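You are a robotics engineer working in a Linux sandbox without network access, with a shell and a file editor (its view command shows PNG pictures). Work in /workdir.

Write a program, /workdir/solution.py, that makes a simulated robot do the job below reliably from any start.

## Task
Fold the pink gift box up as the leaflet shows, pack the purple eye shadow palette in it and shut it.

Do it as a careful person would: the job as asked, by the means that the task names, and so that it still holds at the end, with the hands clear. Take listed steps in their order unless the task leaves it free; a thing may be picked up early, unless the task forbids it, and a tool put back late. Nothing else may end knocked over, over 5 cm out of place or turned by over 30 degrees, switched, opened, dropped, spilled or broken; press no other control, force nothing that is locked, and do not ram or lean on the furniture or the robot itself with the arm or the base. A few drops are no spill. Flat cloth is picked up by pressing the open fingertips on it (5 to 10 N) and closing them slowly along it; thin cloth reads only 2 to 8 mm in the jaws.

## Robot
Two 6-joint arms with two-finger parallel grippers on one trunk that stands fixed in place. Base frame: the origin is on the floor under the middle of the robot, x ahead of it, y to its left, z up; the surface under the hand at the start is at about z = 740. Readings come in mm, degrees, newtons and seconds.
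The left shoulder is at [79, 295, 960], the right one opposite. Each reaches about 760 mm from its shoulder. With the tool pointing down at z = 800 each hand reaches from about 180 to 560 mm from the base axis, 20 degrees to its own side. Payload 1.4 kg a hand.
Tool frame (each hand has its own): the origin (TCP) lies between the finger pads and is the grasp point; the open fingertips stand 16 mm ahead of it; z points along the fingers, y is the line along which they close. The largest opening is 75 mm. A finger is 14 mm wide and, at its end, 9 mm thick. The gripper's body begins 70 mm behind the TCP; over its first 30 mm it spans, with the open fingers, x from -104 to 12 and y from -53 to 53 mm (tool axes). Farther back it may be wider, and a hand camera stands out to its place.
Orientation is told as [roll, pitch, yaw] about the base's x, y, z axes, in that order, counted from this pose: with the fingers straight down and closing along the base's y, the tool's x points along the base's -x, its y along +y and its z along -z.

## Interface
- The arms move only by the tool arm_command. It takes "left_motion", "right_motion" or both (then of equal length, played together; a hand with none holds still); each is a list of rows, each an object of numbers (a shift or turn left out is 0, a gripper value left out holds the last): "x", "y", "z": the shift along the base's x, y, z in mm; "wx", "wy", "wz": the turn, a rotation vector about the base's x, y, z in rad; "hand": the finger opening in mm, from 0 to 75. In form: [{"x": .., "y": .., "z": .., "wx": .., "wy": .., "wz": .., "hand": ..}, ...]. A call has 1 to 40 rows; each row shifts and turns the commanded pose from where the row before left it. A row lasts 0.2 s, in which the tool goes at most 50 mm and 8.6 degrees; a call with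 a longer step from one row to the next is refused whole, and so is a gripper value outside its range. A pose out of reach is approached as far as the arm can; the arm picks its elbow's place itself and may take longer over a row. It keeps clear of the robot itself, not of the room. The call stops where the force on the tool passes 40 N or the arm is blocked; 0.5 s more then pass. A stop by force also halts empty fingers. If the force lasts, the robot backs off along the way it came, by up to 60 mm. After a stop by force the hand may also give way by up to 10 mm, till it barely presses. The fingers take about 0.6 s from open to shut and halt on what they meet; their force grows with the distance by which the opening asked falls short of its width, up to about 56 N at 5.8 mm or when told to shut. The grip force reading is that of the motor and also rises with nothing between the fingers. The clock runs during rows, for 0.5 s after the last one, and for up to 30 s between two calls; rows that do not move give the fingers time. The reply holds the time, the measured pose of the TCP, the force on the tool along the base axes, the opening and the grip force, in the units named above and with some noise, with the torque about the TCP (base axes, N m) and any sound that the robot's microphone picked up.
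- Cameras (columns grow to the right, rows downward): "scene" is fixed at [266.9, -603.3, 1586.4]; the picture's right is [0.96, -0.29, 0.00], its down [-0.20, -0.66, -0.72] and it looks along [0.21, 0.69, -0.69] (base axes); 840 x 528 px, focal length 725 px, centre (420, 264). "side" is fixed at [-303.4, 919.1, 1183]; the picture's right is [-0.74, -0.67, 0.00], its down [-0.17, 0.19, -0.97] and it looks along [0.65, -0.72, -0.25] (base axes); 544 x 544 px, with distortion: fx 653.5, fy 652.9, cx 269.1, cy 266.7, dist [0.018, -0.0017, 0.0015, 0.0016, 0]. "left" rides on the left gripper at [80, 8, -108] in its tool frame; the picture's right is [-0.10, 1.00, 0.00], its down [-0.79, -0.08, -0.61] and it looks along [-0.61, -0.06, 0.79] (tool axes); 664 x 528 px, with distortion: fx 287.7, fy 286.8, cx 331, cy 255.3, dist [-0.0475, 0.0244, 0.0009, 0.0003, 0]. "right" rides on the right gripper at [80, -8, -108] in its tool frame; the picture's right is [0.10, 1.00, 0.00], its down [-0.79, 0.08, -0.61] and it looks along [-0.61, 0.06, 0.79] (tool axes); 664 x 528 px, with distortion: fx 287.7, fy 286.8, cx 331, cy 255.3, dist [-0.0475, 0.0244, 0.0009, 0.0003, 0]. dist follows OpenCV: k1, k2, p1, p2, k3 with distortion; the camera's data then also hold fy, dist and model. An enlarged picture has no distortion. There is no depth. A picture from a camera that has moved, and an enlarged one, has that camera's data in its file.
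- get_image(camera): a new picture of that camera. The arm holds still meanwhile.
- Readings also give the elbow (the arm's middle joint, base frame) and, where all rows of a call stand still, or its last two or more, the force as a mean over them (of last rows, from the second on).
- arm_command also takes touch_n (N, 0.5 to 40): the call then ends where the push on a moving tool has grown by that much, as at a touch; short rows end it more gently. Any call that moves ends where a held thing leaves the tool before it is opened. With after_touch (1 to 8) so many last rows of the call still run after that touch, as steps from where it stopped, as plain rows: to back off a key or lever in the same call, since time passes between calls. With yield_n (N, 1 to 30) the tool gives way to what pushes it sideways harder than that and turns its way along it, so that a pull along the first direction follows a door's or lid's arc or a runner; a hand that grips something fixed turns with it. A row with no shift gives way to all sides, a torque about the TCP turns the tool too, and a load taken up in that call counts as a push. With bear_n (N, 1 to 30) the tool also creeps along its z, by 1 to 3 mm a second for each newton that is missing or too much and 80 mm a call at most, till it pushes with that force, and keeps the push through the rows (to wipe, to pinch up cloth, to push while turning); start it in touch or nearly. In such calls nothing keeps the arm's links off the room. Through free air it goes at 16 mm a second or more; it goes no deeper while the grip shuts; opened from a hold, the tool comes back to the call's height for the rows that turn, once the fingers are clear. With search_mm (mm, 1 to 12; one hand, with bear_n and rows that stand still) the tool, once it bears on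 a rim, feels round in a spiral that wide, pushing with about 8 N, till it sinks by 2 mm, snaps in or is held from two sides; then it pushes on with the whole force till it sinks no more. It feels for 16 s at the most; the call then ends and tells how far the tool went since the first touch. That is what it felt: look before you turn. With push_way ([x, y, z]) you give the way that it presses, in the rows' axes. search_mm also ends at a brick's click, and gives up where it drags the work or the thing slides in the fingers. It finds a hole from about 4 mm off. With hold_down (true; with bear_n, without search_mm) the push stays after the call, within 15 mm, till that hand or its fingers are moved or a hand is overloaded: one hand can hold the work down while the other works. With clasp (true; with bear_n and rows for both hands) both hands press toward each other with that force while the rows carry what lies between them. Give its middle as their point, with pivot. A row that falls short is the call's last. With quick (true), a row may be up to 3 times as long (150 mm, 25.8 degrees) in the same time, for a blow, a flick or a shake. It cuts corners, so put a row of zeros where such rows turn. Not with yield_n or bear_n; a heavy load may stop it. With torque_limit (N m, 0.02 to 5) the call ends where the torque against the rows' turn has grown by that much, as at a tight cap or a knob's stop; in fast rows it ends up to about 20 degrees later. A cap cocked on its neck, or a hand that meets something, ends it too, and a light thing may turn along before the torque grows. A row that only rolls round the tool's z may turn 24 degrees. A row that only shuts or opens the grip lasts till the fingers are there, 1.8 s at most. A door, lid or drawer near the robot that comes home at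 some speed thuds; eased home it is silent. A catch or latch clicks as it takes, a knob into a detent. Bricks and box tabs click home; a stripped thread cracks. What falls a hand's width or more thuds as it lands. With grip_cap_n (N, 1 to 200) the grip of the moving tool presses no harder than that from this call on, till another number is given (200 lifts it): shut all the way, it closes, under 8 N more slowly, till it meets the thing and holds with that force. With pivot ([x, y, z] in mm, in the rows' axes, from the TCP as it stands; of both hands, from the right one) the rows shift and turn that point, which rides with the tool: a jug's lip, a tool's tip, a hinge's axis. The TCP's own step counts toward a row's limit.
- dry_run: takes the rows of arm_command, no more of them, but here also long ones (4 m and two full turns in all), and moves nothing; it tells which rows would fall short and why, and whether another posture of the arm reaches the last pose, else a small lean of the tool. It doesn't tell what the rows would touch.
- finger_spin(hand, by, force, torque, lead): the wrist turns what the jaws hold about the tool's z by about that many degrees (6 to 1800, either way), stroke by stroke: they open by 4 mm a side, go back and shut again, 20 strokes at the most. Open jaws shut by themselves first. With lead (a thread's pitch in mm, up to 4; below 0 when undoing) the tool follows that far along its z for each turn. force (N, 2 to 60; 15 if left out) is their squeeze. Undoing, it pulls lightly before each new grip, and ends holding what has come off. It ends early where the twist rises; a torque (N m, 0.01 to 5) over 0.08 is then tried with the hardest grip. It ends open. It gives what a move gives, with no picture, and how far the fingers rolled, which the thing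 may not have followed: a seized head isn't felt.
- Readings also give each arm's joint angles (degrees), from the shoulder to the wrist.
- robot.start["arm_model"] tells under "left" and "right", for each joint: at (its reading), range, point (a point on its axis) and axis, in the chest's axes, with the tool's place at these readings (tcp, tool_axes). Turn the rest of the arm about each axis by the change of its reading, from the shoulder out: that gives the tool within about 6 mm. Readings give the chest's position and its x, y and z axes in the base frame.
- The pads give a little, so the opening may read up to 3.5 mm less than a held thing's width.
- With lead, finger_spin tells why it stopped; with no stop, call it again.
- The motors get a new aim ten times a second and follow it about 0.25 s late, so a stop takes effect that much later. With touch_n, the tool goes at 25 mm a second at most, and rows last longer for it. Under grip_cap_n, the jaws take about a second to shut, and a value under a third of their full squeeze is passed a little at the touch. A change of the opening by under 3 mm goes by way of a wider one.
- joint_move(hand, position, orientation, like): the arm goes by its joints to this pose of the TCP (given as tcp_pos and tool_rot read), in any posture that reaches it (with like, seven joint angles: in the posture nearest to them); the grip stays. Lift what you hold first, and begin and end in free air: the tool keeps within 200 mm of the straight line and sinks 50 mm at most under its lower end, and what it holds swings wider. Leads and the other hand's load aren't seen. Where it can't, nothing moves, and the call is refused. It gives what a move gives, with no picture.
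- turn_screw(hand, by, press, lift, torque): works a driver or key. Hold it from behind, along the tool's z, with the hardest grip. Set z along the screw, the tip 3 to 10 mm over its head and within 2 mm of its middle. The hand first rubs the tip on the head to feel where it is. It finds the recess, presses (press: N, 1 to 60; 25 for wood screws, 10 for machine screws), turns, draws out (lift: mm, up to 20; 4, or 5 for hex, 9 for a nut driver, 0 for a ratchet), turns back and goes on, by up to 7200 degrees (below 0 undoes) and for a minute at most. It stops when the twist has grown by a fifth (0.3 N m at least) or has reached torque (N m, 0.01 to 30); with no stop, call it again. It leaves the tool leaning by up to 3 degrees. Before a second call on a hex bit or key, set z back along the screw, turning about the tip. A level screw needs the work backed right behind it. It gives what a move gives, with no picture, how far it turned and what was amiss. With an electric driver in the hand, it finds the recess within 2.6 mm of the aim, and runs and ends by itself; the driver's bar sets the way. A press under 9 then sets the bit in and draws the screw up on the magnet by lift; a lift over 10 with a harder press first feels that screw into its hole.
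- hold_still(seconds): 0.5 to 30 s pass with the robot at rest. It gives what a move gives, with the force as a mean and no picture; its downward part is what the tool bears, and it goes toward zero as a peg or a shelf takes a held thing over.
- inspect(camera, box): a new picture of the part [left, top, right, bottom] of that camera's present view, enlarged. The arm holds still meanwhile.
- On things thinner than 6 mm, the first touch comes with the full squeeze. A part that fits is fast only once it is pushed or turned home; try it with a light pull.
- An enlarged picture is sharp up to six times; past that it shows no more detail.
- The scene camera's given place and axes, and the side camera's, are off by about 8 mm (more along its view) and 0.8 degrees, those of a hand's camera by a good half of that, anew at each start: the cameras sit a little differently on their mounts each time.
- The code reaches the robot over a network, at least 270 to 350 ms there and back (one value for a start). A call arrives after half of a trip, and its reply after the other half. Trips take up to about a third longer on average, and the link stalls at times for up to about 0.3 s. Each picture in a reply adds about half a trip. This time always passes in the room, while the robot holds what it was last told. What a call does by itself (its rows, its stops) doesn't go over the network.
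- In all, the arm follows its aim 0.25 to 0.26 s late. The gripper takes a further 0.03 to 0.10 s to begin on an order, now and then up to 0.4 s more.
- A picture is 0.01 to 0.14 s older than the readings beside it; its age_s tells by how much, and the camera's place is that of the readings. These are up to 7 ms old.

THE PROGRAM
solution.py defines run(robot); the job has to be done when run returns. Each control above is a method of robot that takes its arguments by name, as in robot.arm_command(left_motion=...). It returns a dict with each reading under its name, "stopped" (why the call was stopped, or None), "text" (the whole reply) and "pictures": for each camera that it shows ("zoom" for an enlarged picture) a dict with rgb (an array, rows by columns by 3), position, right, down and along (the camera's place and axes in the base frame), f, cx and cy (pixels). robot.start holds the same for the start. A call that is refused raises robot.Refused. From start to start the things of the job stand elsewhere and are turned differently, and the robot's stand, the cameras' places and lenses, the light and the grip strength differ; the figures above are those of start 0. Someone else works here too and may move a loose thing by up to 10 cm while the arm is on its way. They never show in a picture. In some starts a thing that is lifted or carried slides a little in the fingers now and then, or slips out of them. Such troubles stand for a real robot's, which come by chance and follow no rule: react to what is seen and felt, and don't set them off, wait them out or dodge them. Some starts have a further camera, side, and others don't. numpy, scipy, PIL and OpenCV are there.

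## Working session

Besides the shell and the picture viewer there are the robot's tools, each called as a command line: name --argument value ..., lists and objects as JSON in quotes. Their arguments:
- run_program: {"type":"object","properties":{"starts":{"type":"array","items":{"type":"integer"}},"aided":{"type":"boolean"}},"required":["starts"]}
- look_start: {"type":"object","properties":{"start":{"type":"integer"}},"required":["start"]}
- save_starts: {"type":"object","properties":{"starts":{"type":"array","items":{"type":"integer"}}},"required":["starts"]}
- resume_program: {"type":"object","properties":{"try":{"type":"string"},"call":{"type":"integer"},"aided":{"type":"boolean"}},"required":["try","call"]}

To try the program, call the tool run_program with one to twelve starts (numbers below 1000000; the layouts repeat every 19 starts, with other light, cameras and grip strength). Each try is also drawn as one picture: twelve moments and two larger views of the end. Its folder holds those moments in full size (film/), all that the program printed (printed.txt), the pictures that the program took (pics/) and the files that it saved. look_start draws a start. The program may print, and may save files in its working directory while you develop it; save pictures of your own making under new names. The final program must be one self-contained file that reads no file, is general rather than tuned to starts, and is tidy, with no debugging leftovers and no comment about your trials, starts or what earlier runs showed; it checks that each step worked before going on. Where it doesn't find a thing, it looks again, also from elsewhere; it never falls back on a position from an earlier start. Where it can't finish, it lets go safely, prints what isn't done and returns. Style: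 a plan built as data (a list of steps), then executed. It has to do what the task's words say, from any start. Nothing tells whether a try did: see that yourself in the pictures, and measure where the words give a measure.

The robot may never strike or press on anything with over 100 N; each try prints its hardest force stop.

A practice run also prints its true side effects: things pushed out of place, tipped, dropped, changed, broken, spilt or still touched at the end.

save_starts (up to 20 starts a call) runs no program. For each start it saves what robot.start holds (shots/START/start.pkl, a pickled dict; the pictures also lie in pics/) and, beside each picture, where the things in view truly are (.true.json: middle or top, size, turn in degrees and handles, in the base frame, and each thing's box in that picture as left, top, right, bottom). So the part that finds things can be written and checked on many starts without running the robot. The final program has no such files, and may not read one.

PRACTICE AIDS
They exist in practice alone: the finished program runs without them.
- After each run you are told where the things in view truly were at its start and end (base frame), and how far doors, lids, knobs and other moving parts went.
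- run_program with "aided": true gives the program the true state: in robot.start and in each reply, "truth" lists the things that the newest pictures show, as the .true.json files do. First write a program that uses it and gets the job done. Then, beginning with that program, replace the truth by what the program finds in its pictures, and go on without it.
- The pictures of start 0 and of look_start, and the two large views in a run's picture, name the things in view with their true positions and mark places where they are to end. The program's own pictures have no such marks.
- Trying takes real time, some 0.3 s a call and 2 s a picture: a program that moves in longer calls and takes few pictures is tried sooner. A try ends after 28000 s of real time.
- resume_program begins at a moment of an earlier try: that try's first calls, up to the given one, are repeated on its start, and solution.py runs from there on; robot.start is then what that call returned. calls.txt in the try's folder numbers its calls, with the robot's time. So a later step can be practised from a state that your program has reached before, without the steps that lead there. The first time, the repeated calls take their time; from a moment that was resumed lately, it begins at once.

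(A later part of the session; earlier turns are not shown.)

```bash
cd /workdir && cat hands.py skills.py job.py
```

```text
from see import *

OTHER = {"left": "right", "right": "left"}
REST = {"left": shift(340, 330, 985) @ rz(-80) @ ry(-10) @ DOWN,
        "right": shift(330, -255, 1010) @ rz(78) @ ry(-22) @ DOWN}
SLIDING_POSTURES = ((0, 0), (12, 0), (24, 0), (36, 0), (-25, 90), (-25, -90))
LOOKOUTS = (shift(90, 0, 0), shift(-10, -50, 30), shift(40, 50, 30))


class Hands:
    """Moves of the arms that all of the work shares."""

    def __init__(self, body, eyes):
        self.body, self.eyes, self.arms = body, eyes, body.arms

    def go(self, hand, *ways, cap=None):
        return self.body.move(cap, **{hand: ways})

    def fly(self, hand, *ways):
        return self.body.free(**{hand: ways})

    def must(self, cap=None, **ways):
        """A move of one hand or both that has to get through."""
        if not self.body.move(cap, **ways):
            raise Trouble("a move was stopped")

    def best_roll(self, hand, poses):
        """Of the two ways round to set the fingers across a crease, the one that suits the arm."""
        return max((rz(roll) @ DOWN for roll in (90, -90)), key=lambda G: min(self.arms[hand].margin(T @ G) for T in poses))

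    def route(self, hand, T, opening=None, height=None):
        """Way points up, over (turning the wrist the way its range allows) and down to a pose."""
        arm, ways = self.arms[hand], []
        height = height or (815 if self.eyes.angles["back"] < 10 else 900)

        def above(P):
            for inward in np.arange(0, 0.3, 0.02):
                U = shift(*(arm.root[:2, 3] - P[:2, 3]) * inward, max(0, height - P[2, 3])) @ P
                for out in (0, 20, 40, 60):
                    if arm.margin(shift(out) @ U) > 1:
                        return shift(out) @ U
            raise Trouble("there is no way for the %s arm" % hand)

        step = gap(arm.goal, T)
        if np.linalg.norm(step[:2]) >= 25 or np.linalg.norm(step[3:]) >= 40:
            ways.append(Way(above(arm.goal), speed=150))
            start, end = (arm.plan(above(P), np.zeros(6))[0] for P in (arm.goal, T))
            for q in np.linspace(start, end, int(np.abs(end - start).max() // 15) + 2)[1:]:
                ways.append(Way(above(arm.true_pose(q, arm.levers(q)[1])), opening=opening, speed=200))
        return ways + [Way(T, opening=opening, speed=120)]

    def travel(self, hand, T, opening=None, height=None):
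        if not self.fly(hand, *self.route(hand, T, opening, height)):
            raise Trouble("the %s arm was stopped on its way" % hand)

    def can_pass(self, hand, start, *poses):
        try:
            return self.body.allows(hand, self.route(hand, start) + [Way(T) for T in poses])
        except Trouble:
            return False

    def hover(self, hand, spot, lean):
        """Closed fingertips come to stand just over a spot of the blank; returns their pose on it."""
        place = self.eyes.base() @ twist((*spot, CARD + 1, -lean, 0, 0))
        T = max((place @ rz(turn) @ DOWN for turn in (0, 180)), key=self.arms[hand].margin)
        self.travel(hand, shift(z=10) @ T, 0)
        return T

    def pinch(self, hand, T, opening):
        """Closes the fingers gently on a standing piece of card."""
        self.go(hand, Way(T, opening=opening), Way(T, opening=9, time=0.8), Way(T, opening=0, time=0.4), cap=200)
        for _ in range(3):
            if self.arms[hand].width > CARD:
                self.go(hand, Way(T, opening=0, time=0.8))
        if self.arms[hand].width < 0.7:
            raise Trouble("the fingers missed the card")

    def let_go(self):
        """Opens the fingers, eases off and draws both hands back."""
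        for hand, arm in self.arms.items():
            T = arm.pose()
            if T[2, 3] > 900:
                continue
            back = max((T @ shift(z=-40), shift(z=40) @ T, T @ shift(z=-20)), key=lambda U: min(2, arm.margin(U)))
            opening = min(75, arm.width + 22) if arm.width > 0.7 else None
            with suppress(Trouble, self.body.robot.Refused):
                self.go(hand, Way(arm.goal, arm.push, opening=opening, time=0.6), Way(T, speed=100), cap=200)
                self.fly(hand, Way(back))

    def park(self, hand, offset):
        if np.abs(gap(self.arms[hand].goal, offset @ REST[hand])).max() > 0.5 or self.arms[hand].opening != 75:
            self.travel(hand, offset @ REST[hand], 75)
            self.arms[hand].trim(0.4)

    def give_way(self, hand):
        """An idle arm swings out to its own side, so that the other can reach across."""
        arm = self.arms[hand]
        self.park(hand, arm.root @ rz(-20 * arm.sign) @ inv(arm.root))

    def rest(self, offset=np.eye(4)):
        """Brings both hands to the places from which they watch the work, the working ones first."""
        for attempt in range(4):
            heights = {hand: arm.goal[2, 3] for hand, arm in self.arms.items()}
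            try:
                for hand in sorted(HANDS, key=lambda h: (heights[h] < 950, heights[h]), reverse=attempt % 2 == 0):
                    self.park(hand, offset)
                return
            except (Trouble, self.body.robot.Refused):
                self.let_go()
        raise Trouble("the arms cannot get back")

    def search(self, find, what):
        """Looks for something from the resting places and, failing that, from elsewhere."""
        for offset in (np.eye(4), *LOOKOUTS):
            self.rest(offset)
            if find():
                return self.rest()
        raise Trouble("%s is nowhere to be seen" % what)

    def reach_over(self, hands, spots, path):
        """Closed fingertips come to stand over a spot, the earlier in the list the better, from which they can follow a path."""
        options = []
        for hand, (rank, spot), (lean, roll) in product(hands, enumerate(spots), SLIDING_POSTURES):
            arm = self.arms[hand]
            T = shift(*spot) @ rz(heading(spot - arm.root[:3, 3])) @ ry(-lean) @ rz(roll) @ DOWN
            margin = min(arm.margin(shift(*part * path + (0, 0, z)) @ T) for part in (0, 1) for z in (-15, 60))
            options.append((min(20, margin) - abs(lean) / 4 - 1.5 * rank, hand, T))
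        for _, hand, T in sorted(options, key=first, reverse=True):
            if self.can_pass(hand, shift(z=45) @ T, T, shift(*path) @ T):
                self.travel(hand, shift(z=45) @ T, 0)
                return hand, T, path
        raise Trouble("no hand reaches that far")

    def pull(self, hand, T, path):
        """Presses closed fingertips on something and slides it along a path."""
        arm, press = self.arms[hand], vec(0, 0, -8)
        for _ in range(2):
            self.must(**{hand: [Way(T), Way(T, press)]})
            T = shift(z=arm.pose()[2, 3] - T[2, 3]) @ T
        self.show("press", hand, self.eyes.base())
        push = press + 3.6 * path / np.linalg.norm(path)
        self.go(hand, Way(T, push), Way(shift(*path) @ T, push))
        T = arm.pose()
        self.go(hand, Way(T, speed=100))
        self.fly(hand, Way(shift(z=40) @ T, speed=100))

    def reach_blank(self):
        spots = [apply(self.eyes.base(), (0, y, CARD)) for y in (78, 0, 150, -78)]
        return self.reach_over(HANDS, spots, np.r_[CENTRE - self.eyes.middle(), 0])

    def drag(self):
        """Slides the flat blank to the middle of the workplace."""
        before, stroke = self.eyes.middle(), self.reach_blank()
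        if self.eyes.find_blank(("scene",)) and np.linalg.norm(self.eyes.middle() - before) > 30:
            self.rest()
            stroke = self.reach_blank()
        self.pull(*stroke)

    def survey_poses(self, hand, dice):
        """Varied postures from which a hand's camera has the blank in view."""
        arm, poses = self.arms[hand], []
        while len(poses) < 8:
            T = shift(*vec(365, 130 if hand == "left" else 50) + dice.uniform(-70, 70, 2), dice.uniform(790, 850))
            T = T @ rx(dice.uniform(-30, 30)) @ ry(dice.uniform(-25, 10)) @ rz(dice.uniform(-130, 130)) @ DOWN
            eye, along = (T @ arm.mount)[:3, 3], (T @ arm.mount)[:3, 2]
            seen = eye[:2] - 0.6 * along[:2] * (eye[2] - TABLE) / along[2]
            if arm.margin(T) > 10 and eye[2] > 850 and eye[0] > 230 and np.linalg.norm(seen - CENTRE) < 130:
                poses.append(T)
        return sorted(poses, key=lambda T: arm.solve(T)[5])

    def touch(self, hand):
        """Feels the height of the flat blank, lightly and then hard."""
        arm, spot = self.arms[hand], apply(self.eyes.base(), MIDDLE) + (10, -55, CARD)
        T = shift(*spot) @ rz(heading(spot - arm.root[:3, 3])) @ ry(-12) @ DOWN
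        self.travel(hand, shift(z=15) @ T, 0)
        self.must(**{hand: [Way(T, speed=40)]})
        for force in (6, 12, 22):
            self.must(**{hand: [Way(T, (0, 0, -force))]})
            self.eyes.touches.append((hand, arm.q.copy(), arm.strain()))
        self.go(hand, Way(T, speed=100))
        self.fly(hand, Way(shift(z=20) @ T, speed=100))

    def measure_arms(self):
        """Looks at the flat blank from many postures and touches it, to learn where the hands truly are."""
        eyes, dice = self.eyes, np.random.RandomState(1)
        eyes.shots, eyes.touches = [], []
        for hand in HANDS:
            self.arms[hand].recalibrate(CAL_MEAN)
            for T in self.survey_poses(hand, dice):
                self.travel(hand, T, 75)
                eyes.survey(hand, eyes.view(hand))
            self.rest()
        if min(sum(shot[0] == hand for shot in eyes.shots) for hand in HANDS) < 5 or eyes.calibrate().max() > 8:
            raise Trouble("the pictures of the blank do not agree")
        self.rest()
        for hand in HANDS:
            eyes.survey(hand, eyes.close_view(hand))
        for hand in HANDS:
            self.touch(hand)
            self.rest()
        misses = eyes.calibrate()
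        self.show("cal", len(misses), misses.max().round(1), eyes.box, misses[-6:], *[self.arms[h].cal[[8, 24]] for h in HANDS])
        if misses.max() > 8:
            raise Trouble("the touches and the pictures do not agree")
        self.rest()
        eyes.fix_cameras()

    def show(self, *a): pass
from hands import *

Flap = namedtuple("Flap", "crease outward width")
FLAPS = {"sideR": Flap((76.5, 0), 0, 43), "sideL": Flap((-76.5, 0), 180, 43),
         "wingR": Flap((72, 163), 0, 35), "wingL": Flap((-72, 163), 180, 35),
         "flap": Flap((0, 202.5), 90, 34.2), "inner": Flap((0, -103), -90, 44),
         "front": Flap((0, -56.6), -90, 43.1), "back": Flap((0, 56.6), 90, 42.8)}
FRONT, STRIP, BACK, LID = 43.1, 6.6, 42.8, 103.1
FINGER, SPREAD = 8, 44
FACE = CARD / 2
FOR_SIDES, FOR_FRONT_EARS = vec(382, 113, 45), vec(336, 46, 19)
FOR_BACK_EARS, FOR_LID = vec(370, 108, -13), vec(376, 50, -5)
FOR_RIGHT_WING, FOR_LEFT_WING = vec(392, 35, 30), vec(395, 70, 145)


def ray(angle):
    """The direction of a panel that is turned up by this angle, in its crease's frame."""
    return vec(cosd(angle), 0, sind(angle))


class Folder(Hands):
    """The ways of bending the card. Each works in the frame of a crease: x outward, y along it, z up."""

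    def hinge(self, name):
        return self.eyes.base() @ shift(*FLAPS[name].crease, FACE) @ rz(FLAPS[name].outward)

    def fold(self, name, to):
        """Bends a side, a wing or the flap further, in the way that its present angle allows."""
        self.eyes.moved.add(name)
        rest = max(0, self.eyes.angles[name])
        if rest < 33:
            self.prise(name, rest)
        else:
            self.crease(name, rest, to)

    def prise(self, name, rest, span=76, most_tilt=48, start=38, end=90, speed=35, hand="left"):
        """One fingertip stands on the card while the other takes the flap's edge and rolls it up."""
        arm, H, width = self.arms[hand], self.hinge(name), FLAPS[name].width
        edge, lift = width * cosd(rest), max(width * sind(rest) - 1, 0)
        anchor, level, error, wide = edge - span, -2.3, 0, span - 1
        G = self.best_roll(hand, [H @ shift(anchor + 30, 0, z) @ ry(-t) for z, t in ((FACE, 0), (20, min(42, most_tilt)))])

        def stand(tilt, opening, z=FACE, x=None):
            return H @ shift(anchor if x is None else x, 0, z) @ ry(-tilt - error) @ shift(FINGER + opening / 2) @ G

        def press(T, force, at, hold_back=0, **options):
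            return Way(T, H[:3, :3] @ vec(-hold_back, 0, -force), at=apply(H, (anchor + at, 0, FACE)), **options)

        def hook(angle, x):
            corner = width * ray(angle) - FACE * ray(angle + 90) - (x, 0, FACE)
            tilt = min(most_tilt, heading(corner[::2]) - np.degrees(np.arcsin(lift / np.linalg.norm(corner))))
            return tilt, corner @ ray(tilt) - FINGER

        most_tilt = next((t for t in range(most_tilt, 20, -3) if arm.margin(stand(t, 45, x=anchor + 5), 18 * PRESS) > 2), 20)
        self.travel(hand, stand(level, wide, 12 + lift), wide)
        self.must(**{hand: [Way(stand(level, wide, 1), speed=30), press(stand(level, wide, 1), 12, 32)]})
        error = np.clip(np.degrees(np.arcsin(H[:3, 0] @ arm.pose()[:3, 2])) - level, -3, 3)
        apart, near = stand(level, wide), stand(level, span - FINGER)
        self.go(hand, press(apart, 16, 12), press(apart, 16, 12, opening=0), press(near, 16, 9, time=1.2), cap=7)
        least = max(0, round(hook(end, edge - FINGER - arm.width)[1] - 8)) if name == "flap" and rest > 5 else 0
        for _ in range(2):
            if self.go(hand, press(near, 23, 6, 3), press(near, 23, 6, 3, opening=least, time=0.4), cap=15 if rest < 5 else 12):
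                break
        self.show("shut", hand, H, name)
        if arm.width < span - 24:
            raise Trouble("the fingers missed the edge")
        anchor = edge - FINGER - arm.width
        stroke = [hook(angle, anchor) for angle in (np.linspace(3, start, 4) if rest < 5 else np.linspace(rest + 3, end, 6))]
        self.go(hand, *[press(stand(t, w), min(22, 11 / sind(max(t, 5))), 2, 3, speed=speed) for t, w in stroke])
        self.show("roll", hand, H, name)
        T = arm.pose()
        self.go(hand, Way(arm.goal, arm.push, opening=75), Way(T, speed=100), cap=200)
        self.fly(hand, Way(shift(z=25) @ T, speed=100), Way(stand(0, 75, 55, -25), speed=100))

    def crease(self, name, rest, to, hand="left"):
        """One fingertip stands on the card while the other draws the half-raised flap over toward it."""
        H, width = self.hinge(name), FLAPS[name].width
        anchor = max(-50, width * cosd(rest) - 76)
        G = self.best_roll(hand, [H @ shift(anchor + 30, 0, FACE) @ ry(-tilt) for tilt in (0, 20)])

        def draw(angle, clear=0, time=0):
            tilt = np.interp(angle - min(rest, 65), (0, 35), (3, 20))
            foot = -FACE * ray(angle + 90) - (anchor, 0, FACE)
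            contact = min(width, -(foot @ ray(tilt + 90)) / (ray(angle) @ ray(tilt + 90)))
            opening = min(75, max((foot + r * ray(angle)) @ ray(tilt) for r in (contact, width)) - FINGER + clear)
            at = apply(H, (anchor + 2 + np.interp(angle, (90, 160), (0, 0.25)) * (opening + 6), 0, FACE))
< truncated lines 295-645 >
...if lag < 1.5:
                break
            force += min(2.5, lag / 2)
            self.must(**{other: [on_flap(up, bent, force, time=0.6)], hand: [iron(up, 10, 170, 2.2 + force / 2, 0.6)]})
            self.show("more", "lid", H)
        for extra in (0.5, 2.5, 4.5):
            self.must(**{other: [on_flap(slope, bent, force + extra, spot=spot, time=0.8) for slope, spot in ((22, 26), (17, 21))],
                         hand: [iron(slope, 10, 240, 2.2 + force / 2) for slope in (21, 14.5)]})
            self.show("sink", "lid", H)
            if heading(-(R.T @ self.arms[hand].pose()[:3, 2])[::-2]) < 17:
                break
        else:
            raise Trouble("the flap did not go in")
        out = [on_flap(17, bent, force, spot=9, time=0.8), on_flap(17, bent - 8, 0, spot=9, time=0.8), on_flap(17, bent - 8, 0, 15, 1, time=0.6)]
        self.must(**{other: out, hand: [iron(13, 10, 280, 2.2 + force / 2), iron(11, 10, 330, 2), iron(9, 10, 380, 1.5, 0.6)]})
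        self.show("in", "lid", H)
        self.go(other, Way(shift(*R @ vec(-45, 0, 10)) @ self.arms[other].goal, speed=100))

    def repose(self, goal):
        """Pinches a standing side and slides the box toward a place, as far as one wrist can."""
        turn, (start, end) = wrap(goal[2] - self.eyes.box[2]), (apply(flat(p), MIDDLE) for p in (self.eyes.box, goal))
        moves, options = [shift(*start + u * (end - start)) @ rz(u * turn) @ shift(*-start) for u in np.linspace(0, 1, 21)], []
        for name, (hand, arm), roll in product(("sideL", "sideR"), self.arms.items(), (90, -90)):
            rest, path = self.eyes.angles[name], []
            G = self.hinge(name) @ ry(90 - min(90, rest + 4)) @ shift(z=24) @ rz(roll) @ DOWN
            if rest < 50 or arm.margin(G @ shift(z=-40)) < 4:
                continue
            for T in (shift(z=3) @ move @ G for move in moves):
                if min(arm.margin(T), arm.margin(T @ shift(z=-40))) < 4 or path and abs(arm.solve(T)[5] - arm.solve(path[-1])[5]) > 60:
                    break
                path.append(T)
            options += [(n + min(map(arm.margin, path[:n])) / 100, hand, G, path[:n]) for n in range(len(path), 2, -5)]
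        for _, hand, G, path in sorted(options, key=first, reverse=True):
            self.give_way(OTHER[hand])
            if self.can_pass(hand, G @ shift(z=-35), G, *path[::3], path[-1], path[-1] @ shift(z=-40)):
                break
        else:
            raise Trouble("no hand can move the box")
        self.travel(hand, G @ shift(z=-35), 40)
        self.pinch(hand, G, 40)
        B, T = moves[len(path) - 1] @ self.eyes.base(), shift(z=-3) @ path[-1]
        self.must(**{hand: [Way(P, speed=100) for P in path]})
        self.eyes.box = vec(*B[:2, 3], heading(B[:2, 0]))
        self.body.settle(hand, 2)
        self.go(hand, Way(T, time=0.4), Way(T, opening=40, time=0.6))
        self.fly(hand, Way(T @ shift(z=-40), speed=100))

    def palette_grips(self, place, goal, most_lean=30, spare=3):
        """The right hand's poses for taking the palette at one place and leaving it at another, the most upright first."""
        arm = self.arms["right"]
        for lean, roll, turn in product((0, 10, -10, 20, -18, 30), (0, 180), (0, 180)):
            G = rz(roll) @ shift(z=4 + abs(lean) / 8) @ ry(-lean) @ DOWN
            ends = flat(place) @ G, flat(goal) @ rz(turn) @ G
            if abs(lean) <= most_lean and min(arm.margin(shift(z=z) @ T) for T in ends for z in (0, 60)) > spare:
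                yield ends

    def can_carry(self, place, goal, most_lean, spare=3):
        return any(self.palette_grips(place, goal, most_lean, spare))

    def reach_palette(self, goal, hand="right"):
        """The open hand comes to stand over the palette and looks at it; returns the poses for taking and leaving it, if any."""
        for _ in range(3):
            place = self.eyes.palette
            for take, leave in self.palette_grips(place, goal):
                if all(self.can_pass(hand, shift(z=45) @ T, T) for T in (take, leave)):
                    break
            else:
                return None
            self.travel(hand, shift(z=50) @ take, 75)
            seen = self.eyes.palette_below(hand)
            self.show("palette", None if seen is None else (seen - place).round(1))
            if seen is None:
                break
            moved, self.eyes.palette = vec(*(seen - place)[:2], wrap(2 * (seen - place)[2]) / 2), seen
            if np.linalg.norm(moved[:2]) < 9 and abs(moved[2]) < 8:
                return flat(place + moved) @ inv(flat(place)) @ take, leave
        raise Trouble("the palette is not where it was")

    def free_palette(self):
        """Slides the palette over bare table to the nearest place where the fingers can take it."""
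        now, paths = self.eyes.palette, np.array(list(product(range(-160, 161, 20), range(-160, 161, 20), [0])), float)
        for path in sorted(paths[np.linalg.norm(paths, axis=1) > 30], key=np.linalg.norm):
            room = min(self.eyes.room_for(now + path / 2), self.eyes.room_for(now + path), self.eyes.finger_room(now + path) - 15)
            if room > 0 and self.can_carry(now + path, FOR_LID, 30, 8):
                ahead = np.clip(apply(rz(-now[2]), path), (-28, -10, PALETTE[2]), (28, 10, PALETTE[2]))
                self.show("free", now, path)
                return self.pull(*self.reach_over(["right"], [apply(flat(now), ahead)], path))
        raise Trouble("there is no place to slide the palette to")

    def move_palette(self, goal, floor=0):
        """Carries the palette to a place and says so; where the fingers cannot take it, only slides it to where they can."""
        grips = self.reach_palette(goal)
        if grips is None or self.eyes.finger_room(self.eyes.palette) < 4:
            self.free_palette()
            return False
        self.carry(grips[0], shift(z=floor) @ grips[1])
        return True

    def centre_palette(self, hand="right"):
        """Says whether a palette that slipped into the box lies clear of the wings and the flap; if not, slides it to the middle."""
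        grips = self.reach_palette(self.eyes.box)
        x, y, _ = apply(inv(self.eyes.base()) @ flat(self.eyes.palette), PALETTE_CORNERS).T
        clear = np.abs(x).max() < 67 and -40 < y.min() and y.max() < 54
        if grips and not clear:
            T = shift(z=PALETTE[2] - 2) @ grips[0]
            self.go(hand, Way(shift(z=25) @ T, opening=0, time=1))
            self.pull(hand, T, apply(rz(self.eyes.box[2]), (-x.mean(), 4 - y.mean(), 0)))
        return clear

    def carry(self, take, leave, hand="right"):
        """Picks the palette up across its width and lays it down elsewhere, or back if the way is barred."""
        arm = self.arms[hand]
        self.go(hand, Way(shift(z=30) @ take))
        self.body.settle(hand)
        self.must(25, **{hand: [Way(take), Way(take, opening=0, time=1)]})
        self.show("grip", hand, flat(self.eyes.palette))
        for T in (leave, take):
            if not 48 < arm.width < 58:
                raise Trouble("the fingers do not hold the palette")
            with suppress(Trouble, self.body.robot.Refused):
                self.travel(hand, shift(z=55) @ T, height=TABLE + 62)
                break
        self.body.settle(hand)
        self.go(hand, Way(T, speed=40))
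        self.show("down", hand, T)
        self.go(hand, Way(T, opening=66, time=0.8), cap=200)
        self.fly(hand, Way(shift(z=60) @ T, speed=80))
        self.show("left")
from skills import *


def clearance(place):
    """How far a palette that lies so stays from all the places that the blank will cover."""
    P = rim_of(place, PALETTE)
    distances = [np.linalg.norm(P - CENTRE, axis=1).min() - 205]
    for box in (FOR_FRONT_EARS, FOR_BACK_EARS, FOR_LID):
        out = np.abs((P - box[:2]) @ rz(box[2])[:2, :2] - (0, 43)) - (82, 194)
        distances.append(np.where(out.max(1) > 0, np.linalg.norm(out.clip(0), axis=1), out.max(1)).min())
    return min(distances)


class Job(Folder):
    """The steps that need a choice, and the tests of whether a step is done."""

    def __init__(self, body, eyes):
        super().__init__(body, eyes)
        self.measured = self.squeezed = self.laid = False
        self.first_side, self.presses = None, 0

    def look(self, palette=False):
        self.search(self.eyes.find_box if self.measured else self.eyes.find_blank, "the box")
        if palette:
            self.search(self.eyes.find_palette, "the palette")
        self.show("LOOK")

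    def at(self, place):
        return np.linalg.norm((self.eyes.box - place)[:2]) < 18 and abs(wrap(self.eyes.box[2] - place[2])) < 6

    def centred(self):
        return np.linalg.norm(self.eyes.middle() - CENTRE) < 30

    def measure(self):
        self.measure_arms()
        self.measured = True

    def palette_clear(self):
        return clearance(self.eyes.palette) > 4 and self.can_carry(self.eyes.palette, FOR_LID, 20)

    def park_palette(self):
        """Lays the palette on bare table that the blank will not need, within easy reach."""
        now, options = self.eyes.palette, []
        if not self.can_carry(now, now, 30):
            return self.free_palette()
        for place in np.array(list(product(range(330, 580, 10), range(-260, -30, 10), range(0, 180, 20))), float):
            room = min(clearance(place), self.eyes.room_for(place))
            options.append((min(room, 35) - np.linalg.norm((place - now)[:2]) / 50, room, place))
        options.sort(key=first, reverse=True)
        for least, lean in ((12, 10), (12, 20), (6, 20)):
            for _, room, place in options:
                if room > least and self.can_carry(place, FOR_LID, lean, 8) and self.can_carry(now, place, 30):
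                    self.show("park", place, room)
                    return self.move_palette(place)
        self.free_palette()

    def far_side(self):
        """The side that lies further from the robot at first: the table is sure to be under it."""
        self.first_side = self.first_side or max(("sideL", "sideR"), key=lambda name: self.hinge(name)[0, 3])
        return self.first_side

    def front_rolled(self):
        return self.eyes.angles["front"] > 80 and self.eyes.curl() > 160

    def front_locked(self):
        """The tabs were heard to click home or, as a click can go unheard, were squeezed and pressed many times over."""
        return self.front_rolled() and not self.squeezed and self.presses >= (1 if self.body.clicks else 6)

    def lock_front(self):
        """Does what the front wall needs next: rolling over, pressing home, or squeezing once more."""
        press, self.squeezed = self.squeezed and self.front_rolled(), False
        if press:
            self.press_front()
            self.presses += 1
            self.eyes.angles.update(fearL=90, fearR=90)
            return
        if self.eyes.angles["front"] < 75:
            self.roll()
        else:
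            self.squeeze_front()
        self.squeezed = True

    def pack(self):
        self.laid = False
        self.laid = self.centre_palette() if self.eyes.palette_in_box() else self.move_palette(self.eyes.box, CARD)

    def packed(self):
        return self.laid and self.eyes.palette_in_box()

    def shut(self):
        return self.eyes.angles["back"] > 80 and self.eyes.angles["back"] + self.eyes.angles["lid"] > 176


Step = namedtuple("Step", "what act done tries place palette", defaults=(None, False))


def bent(name, least):
    return lambda job: job.eyes.angles[name] >= least


def folding(what, name, to, least, place):
    return Step(what, lambda job: job.fold(name, to), bent(name, least), 20, place)


def turning(what, name, to, least, place):
    return Step(what, lambda job: job.turn_ear(name, to), bent(name, least), 4, place)


PLAN = [
    Step("slide the blank to the middle", Job.drag, Job.centred, 6),
    Step("measure the arms", Job.measure, lambda job: job.measured, 3),
    Step("put the palette aside", Job.park_palette, Job.palette_clear, 6, palette=True),
    Step("fold the first side up", lambda job: job.fold(job.far_side(), 153), lambda job: bent(job.far_side(), 76)(job), 20),
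    folding("fold the left side up", "sideL", 153, 76, FOR_SIDES),
    folding("fold the right side up", "sideR", 153, 76, FOR_SIDES),
    turning("turn the left front ear in", "fearL", 135, 70, FOR_FRONT_EARS),
    turning("turn the right front ear in", "fearR", 135, 70, FOR_FRONT_EARS),
    turning("turn the left back ear in", "bearL", 156, 84, FOR_BACK_EARS),
    turning("turn the right back ear in", "bearR", 156, 84, FOR_BACK_EARS),
    Step("lift the inner wall", Job.lift_inner, lambda job: job.eyes.curl() >= 11, 12, FOR_BACK_EARS),
    Step("raise the front wall", Job.shovel, bent("front", 28), 3, FOR_BACK_EARS),
    Step("crease the top of the front wall", Job.nip, lambda job: job.eyes.curl() >= 48, 3, FOR_LID),
    Step("roll the front wall over the ears and click it home", Job.lock_front, Job.front_locked, 18, FOR_LID),
    Step("stand the back wall up", Job.stand_back, bent("back", 44), 5, FOR_LID),
    Step("fold the right wing in", lambda job: job.turn_wing("wingR", 157), bent("wingR", 86), 5, FOR_RIGHT_WING),
    Step("fold the left wing in", lambda job: job.turn_wing("wingL", 157), bent("wingL", 86), 5, FOR_LEFT_WING),
    Step("fold the flap in", Job.turn_flap, bent("flap", 56), 5, FOR_LID),
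    Step("pack the palette", Job.pack, Job.packed, 6, palette=True),
    Step("shut the lid", Job.shut_lid, Job.shut, 4),
]


def carry_out(job, step):
    """Tries a step till a look shows that it is done, first bringing the box to where the arms can do it."""
    tries = moves = 0
    if job.eyes.box is None or step.palette:
        job.look(step.palette)
    while not step.done(job):
        if tries == step.tries or moves == 10:
            raise Trouble("it did not work in %d tries" % tries)
        try:
            if step.place is None or job.at(step.place):
                tries += 1
                job.show("step", step.what)
                step.act(job)
            else:
                moves += 1
                job.show("move", step.place)
                job.repose(step.place)
        except (Trouble, job.body.robot.Refused) as trouble:
            print("%s: %s" % (step.what, trouble))
            job.show("TROUBLE", trouble)
            job.let_go()
        job.look(step.palette)


def execute(job, plan):
    for number, step in enumerate(plan):
        try:
            carry_out(job, step)
        except (Trouble, job.body.robot.Refused) as trouble:
            job.let_go()
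            print("Stopped, because %s. Not done: %s." % (trouble, "; ".join(left.what for left in plan[number:])))
            return
    print("The box is folded, the palette is in it and the lid is shut.")


def run(robot):
    body = Body(robot)
    execute(Job(body, Eyes(body)), PLAN)
```

```bash
cd /workdir && sed -n 84,270p skills.py
```

```text
            contact = min(width, -(foot @ ray(tilt + 90)) / (ray(angle) @ ray(tilt + 90)))
            opening = min(75, max((foot + r * ray(angle)) @ ray(tilt) for r in (contact, width)) - FINGER + clear)
            at = apply(H, (anchor + 2 + np.interp(angle, (90, 160), (0, 0.25)) * (opening + 6), 0, FACE))
            T = H @ shift(anchor, 0, FACE) @ ry(-tilt) @ shift(FINGER + opening / 2) @ G
            push = H[:3, :3] @ vec(-1, 0, -np.interp(angle, (50, 75), (20, 15)))
            return Way(T, push, opening=round(opening), at=at, time=time)

        start, back = draw(rest, 14), 0.58 * to
        self.travel(hand, shift(z=width + 8) @ start.T, start.opening)
        self.must(20, **{hand: [Way(start.T, speed=50), start]})
        self.must(**{hand: [start, draw(rest, time=1)] + [draw(angle, time=0.8) for angle in np.linspace(rest, to, 7)[1:]]})
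        self.show("over", hand, H, name)
        self.body.wait(8)
        self.go(hand, *[draw(angle, time=0.4) for angle in np.linspace(to, back, 4)[1:]], draw(back, 12, 0.4))
        self.go(hand, Way(draw(back, 12).T, speed=100))
        self.fly(hand, Way(draw(back, 12).T @ shift(z=-48), speed=100))

    def turn_ear(self, name, to):
        """Pinches an ear and turns it in with the wrist, while the other hand holds the blank down."""
        self.eyes.moved.add(name)
        at_back, side = name.startswith("b"), 1 if name.endswith("R") else -1
        hand, holder, end = ("left", "right", 1) if at_back else ("right", "left", -1)
        B, rest, back = self.eyes.base(), self.eyes.angles[name] + 2, 0.58 * to + 3
        H = B @ shift(side * 76.5, end * 53.2, FACE) @ ry(side * 3)
        leaning = shift(*B[:3, 0] * side * 32 * sind(87 - self.eyes.angles["side" + name[-1]]))

        def grip(angle, roll, z=19):
            return H @ rz(end * (90 + side * angle)) @ shift(52 if roll and at_back else 42, 0, z) @ rz(roll) @ DOWN

        roll = max((0, 180), key=lambda r: min(self.arms[hand].margin(grip(angle, r)) for angle in np.linspace(rest, to, 9)))
        K = self.hover(holder, (25, 150), 20) if holder == "left" else self.hover(holder, (0, -120), -20)
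        self.travel(hand, leaning @ grip(rest, roll, 58), 36)
        self.body.settle(hand, 2)
        self.pinch(hand, leaning @ grip(rest, roll), 36)
        self.show("pinch", hand, B, name, "side" + name[-1])
        turn = [Way(grip(angle, roll), speed=100) for angle in np.linspace(rest + 18, to, 9)]
        self.must(**{holder: [Way(K, speed=40), Way(K, 12 * PRESS)],
                     hand: [Way(leaning @ grip(rest, roll), time=1.2), Way(grip(rest, roll))] + turn})
        self.show("bent", hand, B, name, "side" + name[-1])
        self.body.wait(7)
        self.go(hand, *[Way(grip(angle, roll), speed=100) for angle in np.linspace(to - 10, back, 5)])
        self.body.free(**{holder: [Way(K, speed=100), Way(shift(z=10) @ K)],
                          hand: [Way(grip(back, roll), opening=26, time=0.6), Way(grip(back, roll, 58), speed=100)]})

    def lift_inner(self):
        """Lifts the inner wall's edge off the table, far enough for a finger to get under it."""
        self.eyes.moved.add("inner")
        self.prise("inner", max(0, self.eyes.curl()), span=73, most_tilt=27, start=48, end=52, speed=30)

    def shovel(self, to=72, hand="right", holder="left"):
        """One fingertip goes under the lifted inner wall and raises the whole front."""
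        self.eyes.moved |= {"front", "inner"}
        H, curl, hold, rest = self.hinge("front"), self.eyes.curl(), vec(0, 0, -20), 0.575 * (to - 13)
        R, G = H[:3, :3], self.best_roll(hand, [H @ shift(x, 0, z) @ ry(50) for x, z in ((100, 10), (0, 70))])

        def tip(x, z, push=(0, 0, 0), time=0):
            return Way(H @ shift(x, 0, z) @ ry(50) @ shift(-27) @ G, push, time=time)

        def arc(wall, strain):
            inner = wall + curl + 0.6 * strain
            x, _, z = FRONT * ray(wall) + STRIP * ray(wall + 0.3 * strain) + 18 * ray(inner) - FACE * ray(inner + 90)
            force = 11.6 * strain / np.interp(inner, (35, 50, 130), (85, 67, 63))
            return tip(x, max(z, 5), R @ ray(wall + 90 + 0.4 * (inner - wall)) * force, 0.6)

        K = self.hover(holder, (0, 2), 25)
        self.travel(hand, tip(106, 14).T, 54)
        self.body.settle(hand, 1.5)
        self.must(**{holder: [Way(K, speed=40), Way(K, hold)], hand: [tip(103, 4.6, (0, 0, -2))]})
        lifting = [tip(76, 4.6, R @ vec(-1, 0, -1), 0.8)] + [arc(a, min(a, 0.425 * a + 7.5)) for a in np.linspace(8, to, 9)]
        self.must(**{hand: lifting, holder: self.resisting(K, lifting)})
        self.show("up", hand, H, "inner", "fearL", "fearR")
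        self.body.wait(5)
        self.must(**{hand: [arc(a, a - rest) for a in np.linspace(to, rest, 4)[1:]], holder: [Way(K, hold, time=1.8)]})
        self.body.free(**{hand: [Way(shift(*R @ vec(45, 0, 8)) @ self.arms[hand].goal, speed=100)],
                          holder: [Way(K, speed=100), Way(shift(z=10) @ K)]})
        self.eyes.angles.update(front=48, **curled(curl + 4))

    @staticmethod
    def resisting(K, ways):
        """Way points of the hand that holds the base down against these of the other."""
        return [Way(K, vec(0, 0, -20) - way.push[:3] * (0.4, 0.4, 0), time=way.time) for way in ways]

    def front_angles(self, front, curl):
        """The front wall's angle and curl; seen end-on they are vague, so near the usual ones these weigh more."""
        seen, usual = vec(self.eyes.angles["front"], self.eyes.curl()), vec(front, curl)
        return usual + 0.25 * (seen - usual) if (np.abs(seen - usual) < (7, 16)).all() else seen

    def nip(self, hand="right"):
        """Pinches the inner wall together with the narrow top strip, and bends the strip's own crease."""
        self.eyes.moved |= {"front", "inner"}
        arm, H, (front, curl) = self.arms[hand], self.hinge("front"), self.front_angles(47.5, 18)
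        start, back = front + curl, min(front + 58, 102)
        G = self.best_roll(hand, [H @ shift(35, 0, z) @ ry(90 - a) for a, z in ((start, 30), (100, 15))]) @ shift(8)

        def grip(wall, inner, off=0):
            return H @ shift(*FRONT * ray(wall)) @ ry(90 - inner) @ shift(z=off + 1) @ G

        def turn(wall, inner, force, speed=60):
            return Way(grip(wall, inner), H[:3, :3] @ vec(0.1, 0, -1) * force, moment=-H[:3, 1] * 20 * force, speed=speed)

        to = next((a for a in range(118, 90, -2) if arm.margin(grip(12, a), turn(12, a, 20).push) > 2), 90)
        self.travel(hand, grip(front, start, 56), 32)
        self.go(hand, Way(grip(front, start, 16)))
        self.body.settle(hand)
        self.pinch(hand, grip(front, start), 32)
        self.show("pinch", hand, H, "inner")
        bend = zip((25, 15, 10, 10), np.linspace(start + 15, to, 4), (16, 20, 20, 20))
        self.must(**{hand: [turn(front - 8, start + 6, 12)] + [turn(*point, 70) for point in bend]})
        self.show("bent %d" % to, hand, H, "inner")
        self.body.wait(5)
        self.go(hand, Way(grip(front - 4, back), PRESS, speed=70), Way(grip(front - 4, back), opening=40, time=0.6))
        self.fly(hand, Way(grip(front, back, 56), speed=100))
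        self.eyes.angles.update(front=36, **curled(66))

    def roll(self, wall=85, hand="right", holder="left"):
        """One fingertip backs the front wall, the other curls the inner wall over, and they close on both."""
        self.eyes.moved |= {"front", "inner"}
        H, start = self.hinge("front"), min(100, self.front_angles(38, 64)[1])
        R, top = H[:3, :3], curled(start)["top"]
        G = self.best_roll(hand, [H @ shift(x, 0, z) @ ry(tilt) for x, z, tilt in ((50, 40, 50), (0, 15, 0))])

        def tips(upper, tilt, opening, on_upper=np.zeros(3), on_lower=np.zeros(3), time=0.5):
            push = np.r_[R @ (on_upper + on_lower), R @ np.cross(ray(180 - tilt) * opening / 2, on_upper - on_lower)]
            return Way(H @ shift(*upper) @ ry(tilt) @ shift(opening / 2) @ G, push, opening=round(opening), time=time)

        def backing(angle):
            return 29 * ray(angle) - FACE * ray(angle + 90)

        def raising(angle, moment):
            share = np.interp(angle, (74, 85), (0, 0.8))
            forces = ray(angle + start + 90) * (1 - share) * moment / 55, vec(-1, 0, -0.2) * share * moment / 29
            return tips(backing(angle) + 40 * ray(128), 52, 40, *forces, time=0.7)

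        def curling(curl):
            strip = np.interp(curl - start, (0, 45), (top, 88))
            upper = FRONT * ray(wall) + STRIP * ray(wall + strip) + 26 * ray(wall + curl) - FACE * ray(wall + curl + 90)
            apart = upper - backing(wall)
            tilt = max(4, heading((-apart[0], apart[2])))
            opening = apart @ ray(wall + 90) / cosd(tilt - 90 + wall)
            on_upper = ray(wall + curl + 90) * min(1, (curl - start) / 50) * 230 / 26
            support = max(0, 190 + np.cross(upper, on_upper)[1]) / ((upper - opening * ray(180 - tilt)) @ ray(wall))
            on_lower = support * (ray(wall + 90) - ray(wall) * np.interp(curl, (95, 120), (0.2, 0.55)))
            return tips(upper, tilt, opening, on_upper, on_lower)

        def down(force):
            return Way(H @ shift(-12, 0, 8) @ G, force * PRESS[:3], moment=-H[:3, 1] * 20 * force, opening=30, time=1.4)

        self.travel(hand, tips(vec(72, 0, 25) + 40 * ray(128), 52, 40).T, 40)
        self.body.settle(hand, 1.5)
        K = self.hover(holder, (0, 2), 25)
        self.must(200, **{holder: [Way(K, speed=40), Way(K, 20 * PRESS)]})
        up = [Way(tips(vec(44, 0, 24) + 40 * ray(128), 52, 40).T, time=0.8), raising(64, 70), raising(74, 135), raising(wall, 190)]
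        for ways in (up, [curling(curl) for curl in np.linspace(start + 8, 112, 5)]):
            self.must(**{hand: ways, holder: self.resisting(K, ways)})
            self.show("curl", hand, H, "inner", "fearL", "fearR", "sideL", "sideR")
        self.go(holder, Way(K, speed=100))
        self.fly(holder, Way(K @ shift(z=-50)), Way(shift(*R @ vec(-80, 0, 0)) @ K @ shift(z=-50), speed=150))
        self.go(hand, down(8))
        self.show("curl", hand, H, "inner", "fearL", "fearR", "sideL", "sideR")
        for force in (12, 17):
            if (inv(H) @ self.arms[hand].pose())[2, 3] > 20:
                self.go(hand, down(force))
                self.show("harder", hand, H, "inner", "fearL", "fearR", "sideL", "sideR")
        self.clinch(hand, H, G)

    def clinch(self, hand, H, G):
        """Squeezes the front wall and the inner wall together and eases off, so that the tabs drop into their slots."""
        arm = self.arms[hand]
        for opening in (20, 13, 9, 5.5, 9, 5.5, 9, 13):
            self.go(hand, Way(H @ shift(FACE - max(opening, 9.6) / 2, 0, 6) @ G, opening=opening, time=0.8))
            self.show("clinch", hand, H, "inner")
        self.go(hand, Way(arm.goal, opening=24, time=1))
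        self.fly(hand, Way(shift(z=70) @ arm.goal))

    def squeeze_front(self, hand="right"):
        """The front stands and its inner wall hangs over the ears: closes the fingers on both."""
        self.eyes.moved |= {"front", "inner"}
        H = self.hinge("front")
        G = self.best_roll(hand, [H @ shift(-20, 0, z) for z in (6, 80)])
        self.travel(hand, H @ shift(-11, 0, 65) @ G, 36)
        self.body.settle(hand)
        down = [Way(H @ shift(-12, 0, z) @ G, (0, 0, -force), moment=-H[:3, 1] * 100, opening=opening, time=0.8)
                for z, opening, force in ((22, 32, 7), (8, 30, 5))]
        self.must(200, **{hand: [Way(H @ shift(-11, 0, 30) @ G, opening=36)] + down})
        self.clinch(hand, H, G)

    def press_front(self, hand="right"):
```

```bash
cd /workdir && sed -n 270,445p skills.py
```

```text
    def press_front(self, hand="right"):
        """Presses on top of the rolled front wall, which clicks its tabs home."""
        self.eyes.moved |= {"front", "inner"}
        H = self.hinge("front")
        T = H @ shift(-5, 0, 45) @ self.best_roll(hand, [H @ shift(z=45)])
        self.travel(hand, shift(z=15) @ T, 0)
        self.body.settle(hand)
        self.go(hand, Way(T, speed=40), Way(T, 23 * PRESS, time=2.4))
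        self.show("press", hand, H, "inner")
        self.go(hand, Way(T, speed=100))
        self.fly(hand, Way(shift(z=35) @ T))

    def lid_pusher(self, hand, opening):
        """Makes way points of fingertips on the outside of the lid: the upper one leads, then both lie flat on it."""
        H = self.hinge("back")
        G = self.best_roll(hand, [H @ shift(x, 0, z) @ ry(tilt) for x, z, tilt in ((150, 40, 45), (20, 110, 45), (-40, 45, 0))])

        def push(back, lid, spot, force=0, drag=0, clear=0, at=None, **options):
            slope = back + lid
            hinge = BACK * ray(back) - (FACE + clear) * ray(slope + 90)
            T = H @ shift(*hinge + spot * ray(slope)) @ ry(min(180 - slope, 45)) @ shift(FINGER + opening / 2) @ G
            force = H[:3, :3] @ (ray(slope + 90) - drag * ray(slope)) * force
            return Way(T, force, at=apply(H, hinge + (at or spot) * ray(slope)), opening=opening, **options)

        return push

    def stand_back(self, hand="left", holder="right"):
        """One hand tips the box by its front wall, so that the other gets behind the lid and can push the back wall upright."""
        self.eyes.moved.add("back")
        push, start, lid = self.lid_pusher(hand, 0), max(0, self.eyes.angles["back"]), self.eyes.angles["lid"]
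        edge, crease = self.hinge("front") @ shift(FACE, 0, -FACE), self.hinge("back")[:3, 3]
        G = shift(-FACE - STRIP / 2, 0, 21) @ self.best_roll(holder, [edge @ ry(tip) @ shift(z=21) for tip in (0, 45)])

        def pair(back, moment=0, clear=0, flex=0):
            tipped, spot = edge @ ry(max(0, 45 - back)), np.interp(back, (45, 85), (92, 70))
            way = push(max(45, back), lid + flex, spot, moment / (BACK + spot), 0.3, clear, time=0.6)
            way.T = shift(*apply(tipped @ inv(edge), crease) - crease) @ way.T
            hold = Way(tipped @ G, -way.push[:3], at=way.T[:3, 3], time=0.6)
            hold.push += PRESS * np.interp(back, (35, 50), (3, 8))
            return way, hold

        def both(pairs):
            self.must(**dict(zip((hand, holder), zip(*pairs))))

        self.travel(holder, shift(z=40) @ edge @ G, 36)
        self.go(holder, Way(edge @ G), Way(edge @ G, opening=14, time=0.8), Way(edge @ G, opening=5, time=0.8), cap=200)
        self.show("hold", holder, self.hinge("front"), "inner")
        if self.arms[holder].width < 6:
            raise Trouble("the fingers missed the front wall")
        behind, hold = pair(start, clear=18)
        self.must(**{holder: [hold]})
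        self.show("tipped", holder, self.hinge("front"), "inner", "back", "lid")
        self.travel(hand, behind.T @ shift(z=-65), 0)
        self.must(**{hand: [behind]})
        both([pair(a, min(220, 6 * (a - start)) if start > 10 else 220 * (a > start)) for a in np.linspace(start, 90, 11)] + [pair(90, 280, flex=8)])
        self.show("upright", hand, self.hinge("back"), "back", "lid", "flap")
        self.body.wait(8)
        both([pair(80, 135), pair(65, 70), pair(50), pair(50, clear=15)])
        self.go(holder, Way(edge @ G, speed=100), Way(edge @ G, opening=36, time=0.8))
        self.body.free(**{hand: [Way(self.arms[hand].goal @ shift(z=-65), speed=100)], holder: [Way(shift(z=45) @ edge @ G, speed=100)]})

    def on_lid(self, back):
        """The frame of the lid's crease, turned with the lid, when the back wall stands at this angle."""
        return self.hinge("back") @ ry(-back) @ shift(BACK) @ ry(-self.eyes.angles["lid"])

    def turn_wing(self, name, to):
        """Pinches a wing of the raised lid from above and turns it in with the wrist, while the other hand holds the base."""
        self.eyes.moved |= {name, "back"}
        hand, side = ("left", 1) if name == "wingR" else ("right", -1)
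        H = self.on_lid(self.eyes.angles["back"]) @ shift(73, -side * 72) @ rz(-side * 90)
        holder, rest, back = OTHER[hand], max(0, self.eyes.angles[name]), 0.58 * to + 3

        def grip(angle, off=0):
            return H @ ry(-angle) @ shift(self.reach) @ rx(-side * 90) @ ry(self.lean) @ shift(z=off) @ DOWN

        K = self.hover(holder, (0, 0), -26)
        self.travel(hand, grip(rest, 45), 36)
        self.body.settle(hand)
        self.pinch(hand, grip(rest), 36)
        self.show("pinch", hand, H, name, "back", "lid", "flap")
        turn = [Way(grip(angle), moment=-H[:3, 1] * 130, speed=100) for angle in np.linspace(rest + 18, to, 9)]
        self.must(**{holder: [Way(K, speed=40), Way(K, 18 * PRESS)], hand: [Way(grip(rest), time=1.8)] + turn})
        self.show("bent", hand, H, name, "back", "lid", "flap")
        self.body.wait(9)
        self.go(hand, *[Way(grip(angle), speed=100) for angle in np.linspace(to - 10, back, 5)])
        self.body.free(**{holder: [Way(K, time=1.2), Way(K @ shift(z=-50), speed=100)],
                          hand: [Way(grip(back), opening=26, time=0.6), Way(grip(back, 45), speed=100)]})

    reach, lean = 32, 20

    def turn_flap(self, to=118, low=28, hand="left"):
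        """Pinches the flap and turns it in; as the wrist alone cannot turn so far, the box rocks back meanwhile."""
        self.eyes.moved |= {"flap", "back"}
        H, up, rest, back = self.hinge("back"), self.eyes.angles["back"], max(0, self.eyes.angles["flap"]), 0.54 * to

        def grip(wall, flap, off=0):
            return self.on_lid(wall) @ shift(LID) @ ry(90 - flap) @ shift(z=14) @ rx(-20) @ shift(z=off)

        G = self.best_roll(hand, [grip(up, rest), grip(low, to)])

        def turn(flap, begin, moment):
            wall = np.interp(flap, (begin, to), (up, low))
            return Way(grip(wall, flap) @ G, (0, 0, -moment / (BACK + LID) / cosd(wall)), moment=-H[:3, 1] * moment, speed=80)

        self.travel(hand, grip(up, rest, 45) @ G, 40)
        self.body.settle(hand, 2)
        self.pinch(hand, grip(up, rest) @ G, 40)
        self.show("pinch", hand, H, "flap", "back", "lid")
        self.must(**{hand: [turn(flap, rest, 200) for flap in np.linspace(rest + 14, to, 7)]})
        self.show("bent", hand, H, "flap", "back", "lid")
        self.body.wait(8)
        self.go(hand, *[turn(flap, back, 200 * (flap - back) / (to - back)) for flap in np.linspace(to, back, 5)[1:]])
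        self.fly(hand, Way(grip(up, back) @ G, opening=40, time=0.6), Way(grip(up, back, 42) @ G, speed=100))

    def shut_lid(self, hand="left"):
        """Lays open fingertips flat on the lid and presses it level, once its flap is inside the box."""
        self.eyes.moved |= {"back", "lid"}
        push, back, lid = self.lid_pusher(hand, SPREAD), self.eyes.angles["back"], self.eyes.angles["lid"]

        def iron(slope, force, moment, forward, time=0.8):
            return push(90, 90 - slope, 67, force, (sind(slope) - forward / force) / cosd(slope), at=moment / force, time=time)

        if back + lid < 155:
            self.tuck(hand, push, iron)
        else:
            self.travel(hand, push(90, min(90, back + lid - 90), 67, clear=15).T, SPREAD)
        self.go(hand, iron(3, 12, 550, 1), iron(0, 15, 760, 0))
        self.body.wait(2)
        self.show("held", "lid", self.hinge("back"))
        self.go(hand, push(90, 90, 67, speed=100))
        self.fly(hand, push(90, 90, 67, clear=45))

    def tuck(self, hand, push, iron, up=27, bent=110):
        """One hand lowers the lid; the other first keeps the box from sliding and then tucks the flap in."""
        H, other, (back, lid, flap) = self.hinge("back"), OTHER[hand], map(self.eyes.angles.get, ("back", "lid", "flap"))
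        R, G = H[:3, :3], self.best_roll(other, [H @ shift(-121, 0, 5) @ ry(-45), H @ shift(-110, 0, 70) @ ry(-24)])
        stop, behind = H @ shift(-121, 0, 4.2) @ ry(-45) @ G, push(back, lid, 67, clear=15).T

        def on_flap(slope, flap, force, clear=0, spot=26, **options):
            way = 180 - slope + flap
            point = BACK * ray(90) + LID * ray(180 - slope) + spot * ray(way) - (FACE + clear) * ray(way + 90)
            return Way(H @ shift(*point) @ ry(-24) @ shift(-FINGER) @ G, R @ ray(-12) * force, **options)

        self.travel(other, shift(*R @ vec(-6, 0, 10)) @ stop, 0)
        self.body.settle(other)
        self.travel(hand, behind @ shift(z=-35), SPREAD)
        self.must(**{other: [Way(stop, speed=40), Way(stop, 14 * PRESS)], hand: [Way(behind)]})
        self.show("stop", "lid", H)
        ways = [push(a, lid, 67, min(200, 4.5 * (a - back)) / 110, 0.45, time=0.7) for a in np.linspace(back, 90, 4)[1:]]
        for slope, *load in ((76, 3.8, 255, 3.3), (60, 3.6, 240, 2.3), (45, 4, 225, 1.8), (35, 6, 220, 2)):
            ways += [iron(slope, *load, 0.9)] * int(slope < 85 - lid)
        self.must(200, **{hand: ways + [iron(up, 10, 220, 2.2, 0.9)]})
        self.show("lower", "lid", H)
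        if (inv(H) @ self.arms[hand].pose())[2, 3] < 51:
            raise Trouble("a fingertip slid off the lid")
        self.go(other, Way(stop, speed=100))
        ready = on_flap(up, flap, 0, 12)
        around = shift(*R @ vec(-35, 0, 25)) @ stop, shift(*R @ vec(-28, 0, 12)) @ ready.T
        self.fly(other, *[Way(T, speed=120) for T in around], ready)
        self.body.settle(other)
        self.show("ready", "lid", H)
        force = 4.2 * (bent - min(flap, 70)) / 26
        stroke = list(zip(np.linspace(flap, bent, 4), np.linspace(0, force, 4)))
        self.must(**{other: [on_flap(up, a, f, time=0.7) for a, f in stroke], hand: [iron(up, 10, 170, 2.2 + f / 2, 0.7) for _, f in stroke]})
        self.show("tuck", "lid", H)
        for _ in range(3):
            lag = R[:, 0] @ gap(self.arms[other].pose(), self.arms[other].goal)[:3]
            if lag < 1.5:
                break
            force += min(2.5, lag / 2)
            self.must(**{other: [on_flap(up, bent, force, time=0.6)], hand: [iron(up, 10, 170, 2.2 + force / 2, 0.6)]})
            self.show("more", "lid", H)
        for extra in (0.5, 2.5, 4.5):
            self.must(**{other: [on_flap(slope, bent, force + extra, spot=spot, time=0.8) for slope, spot in ((22, 26), (17, 21))],
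                         hand: [iron(slope, 10, 240, 2.2 + force / 2) for slope in (21, 14.5)]})
            self.show("sink", "lid", H)
```

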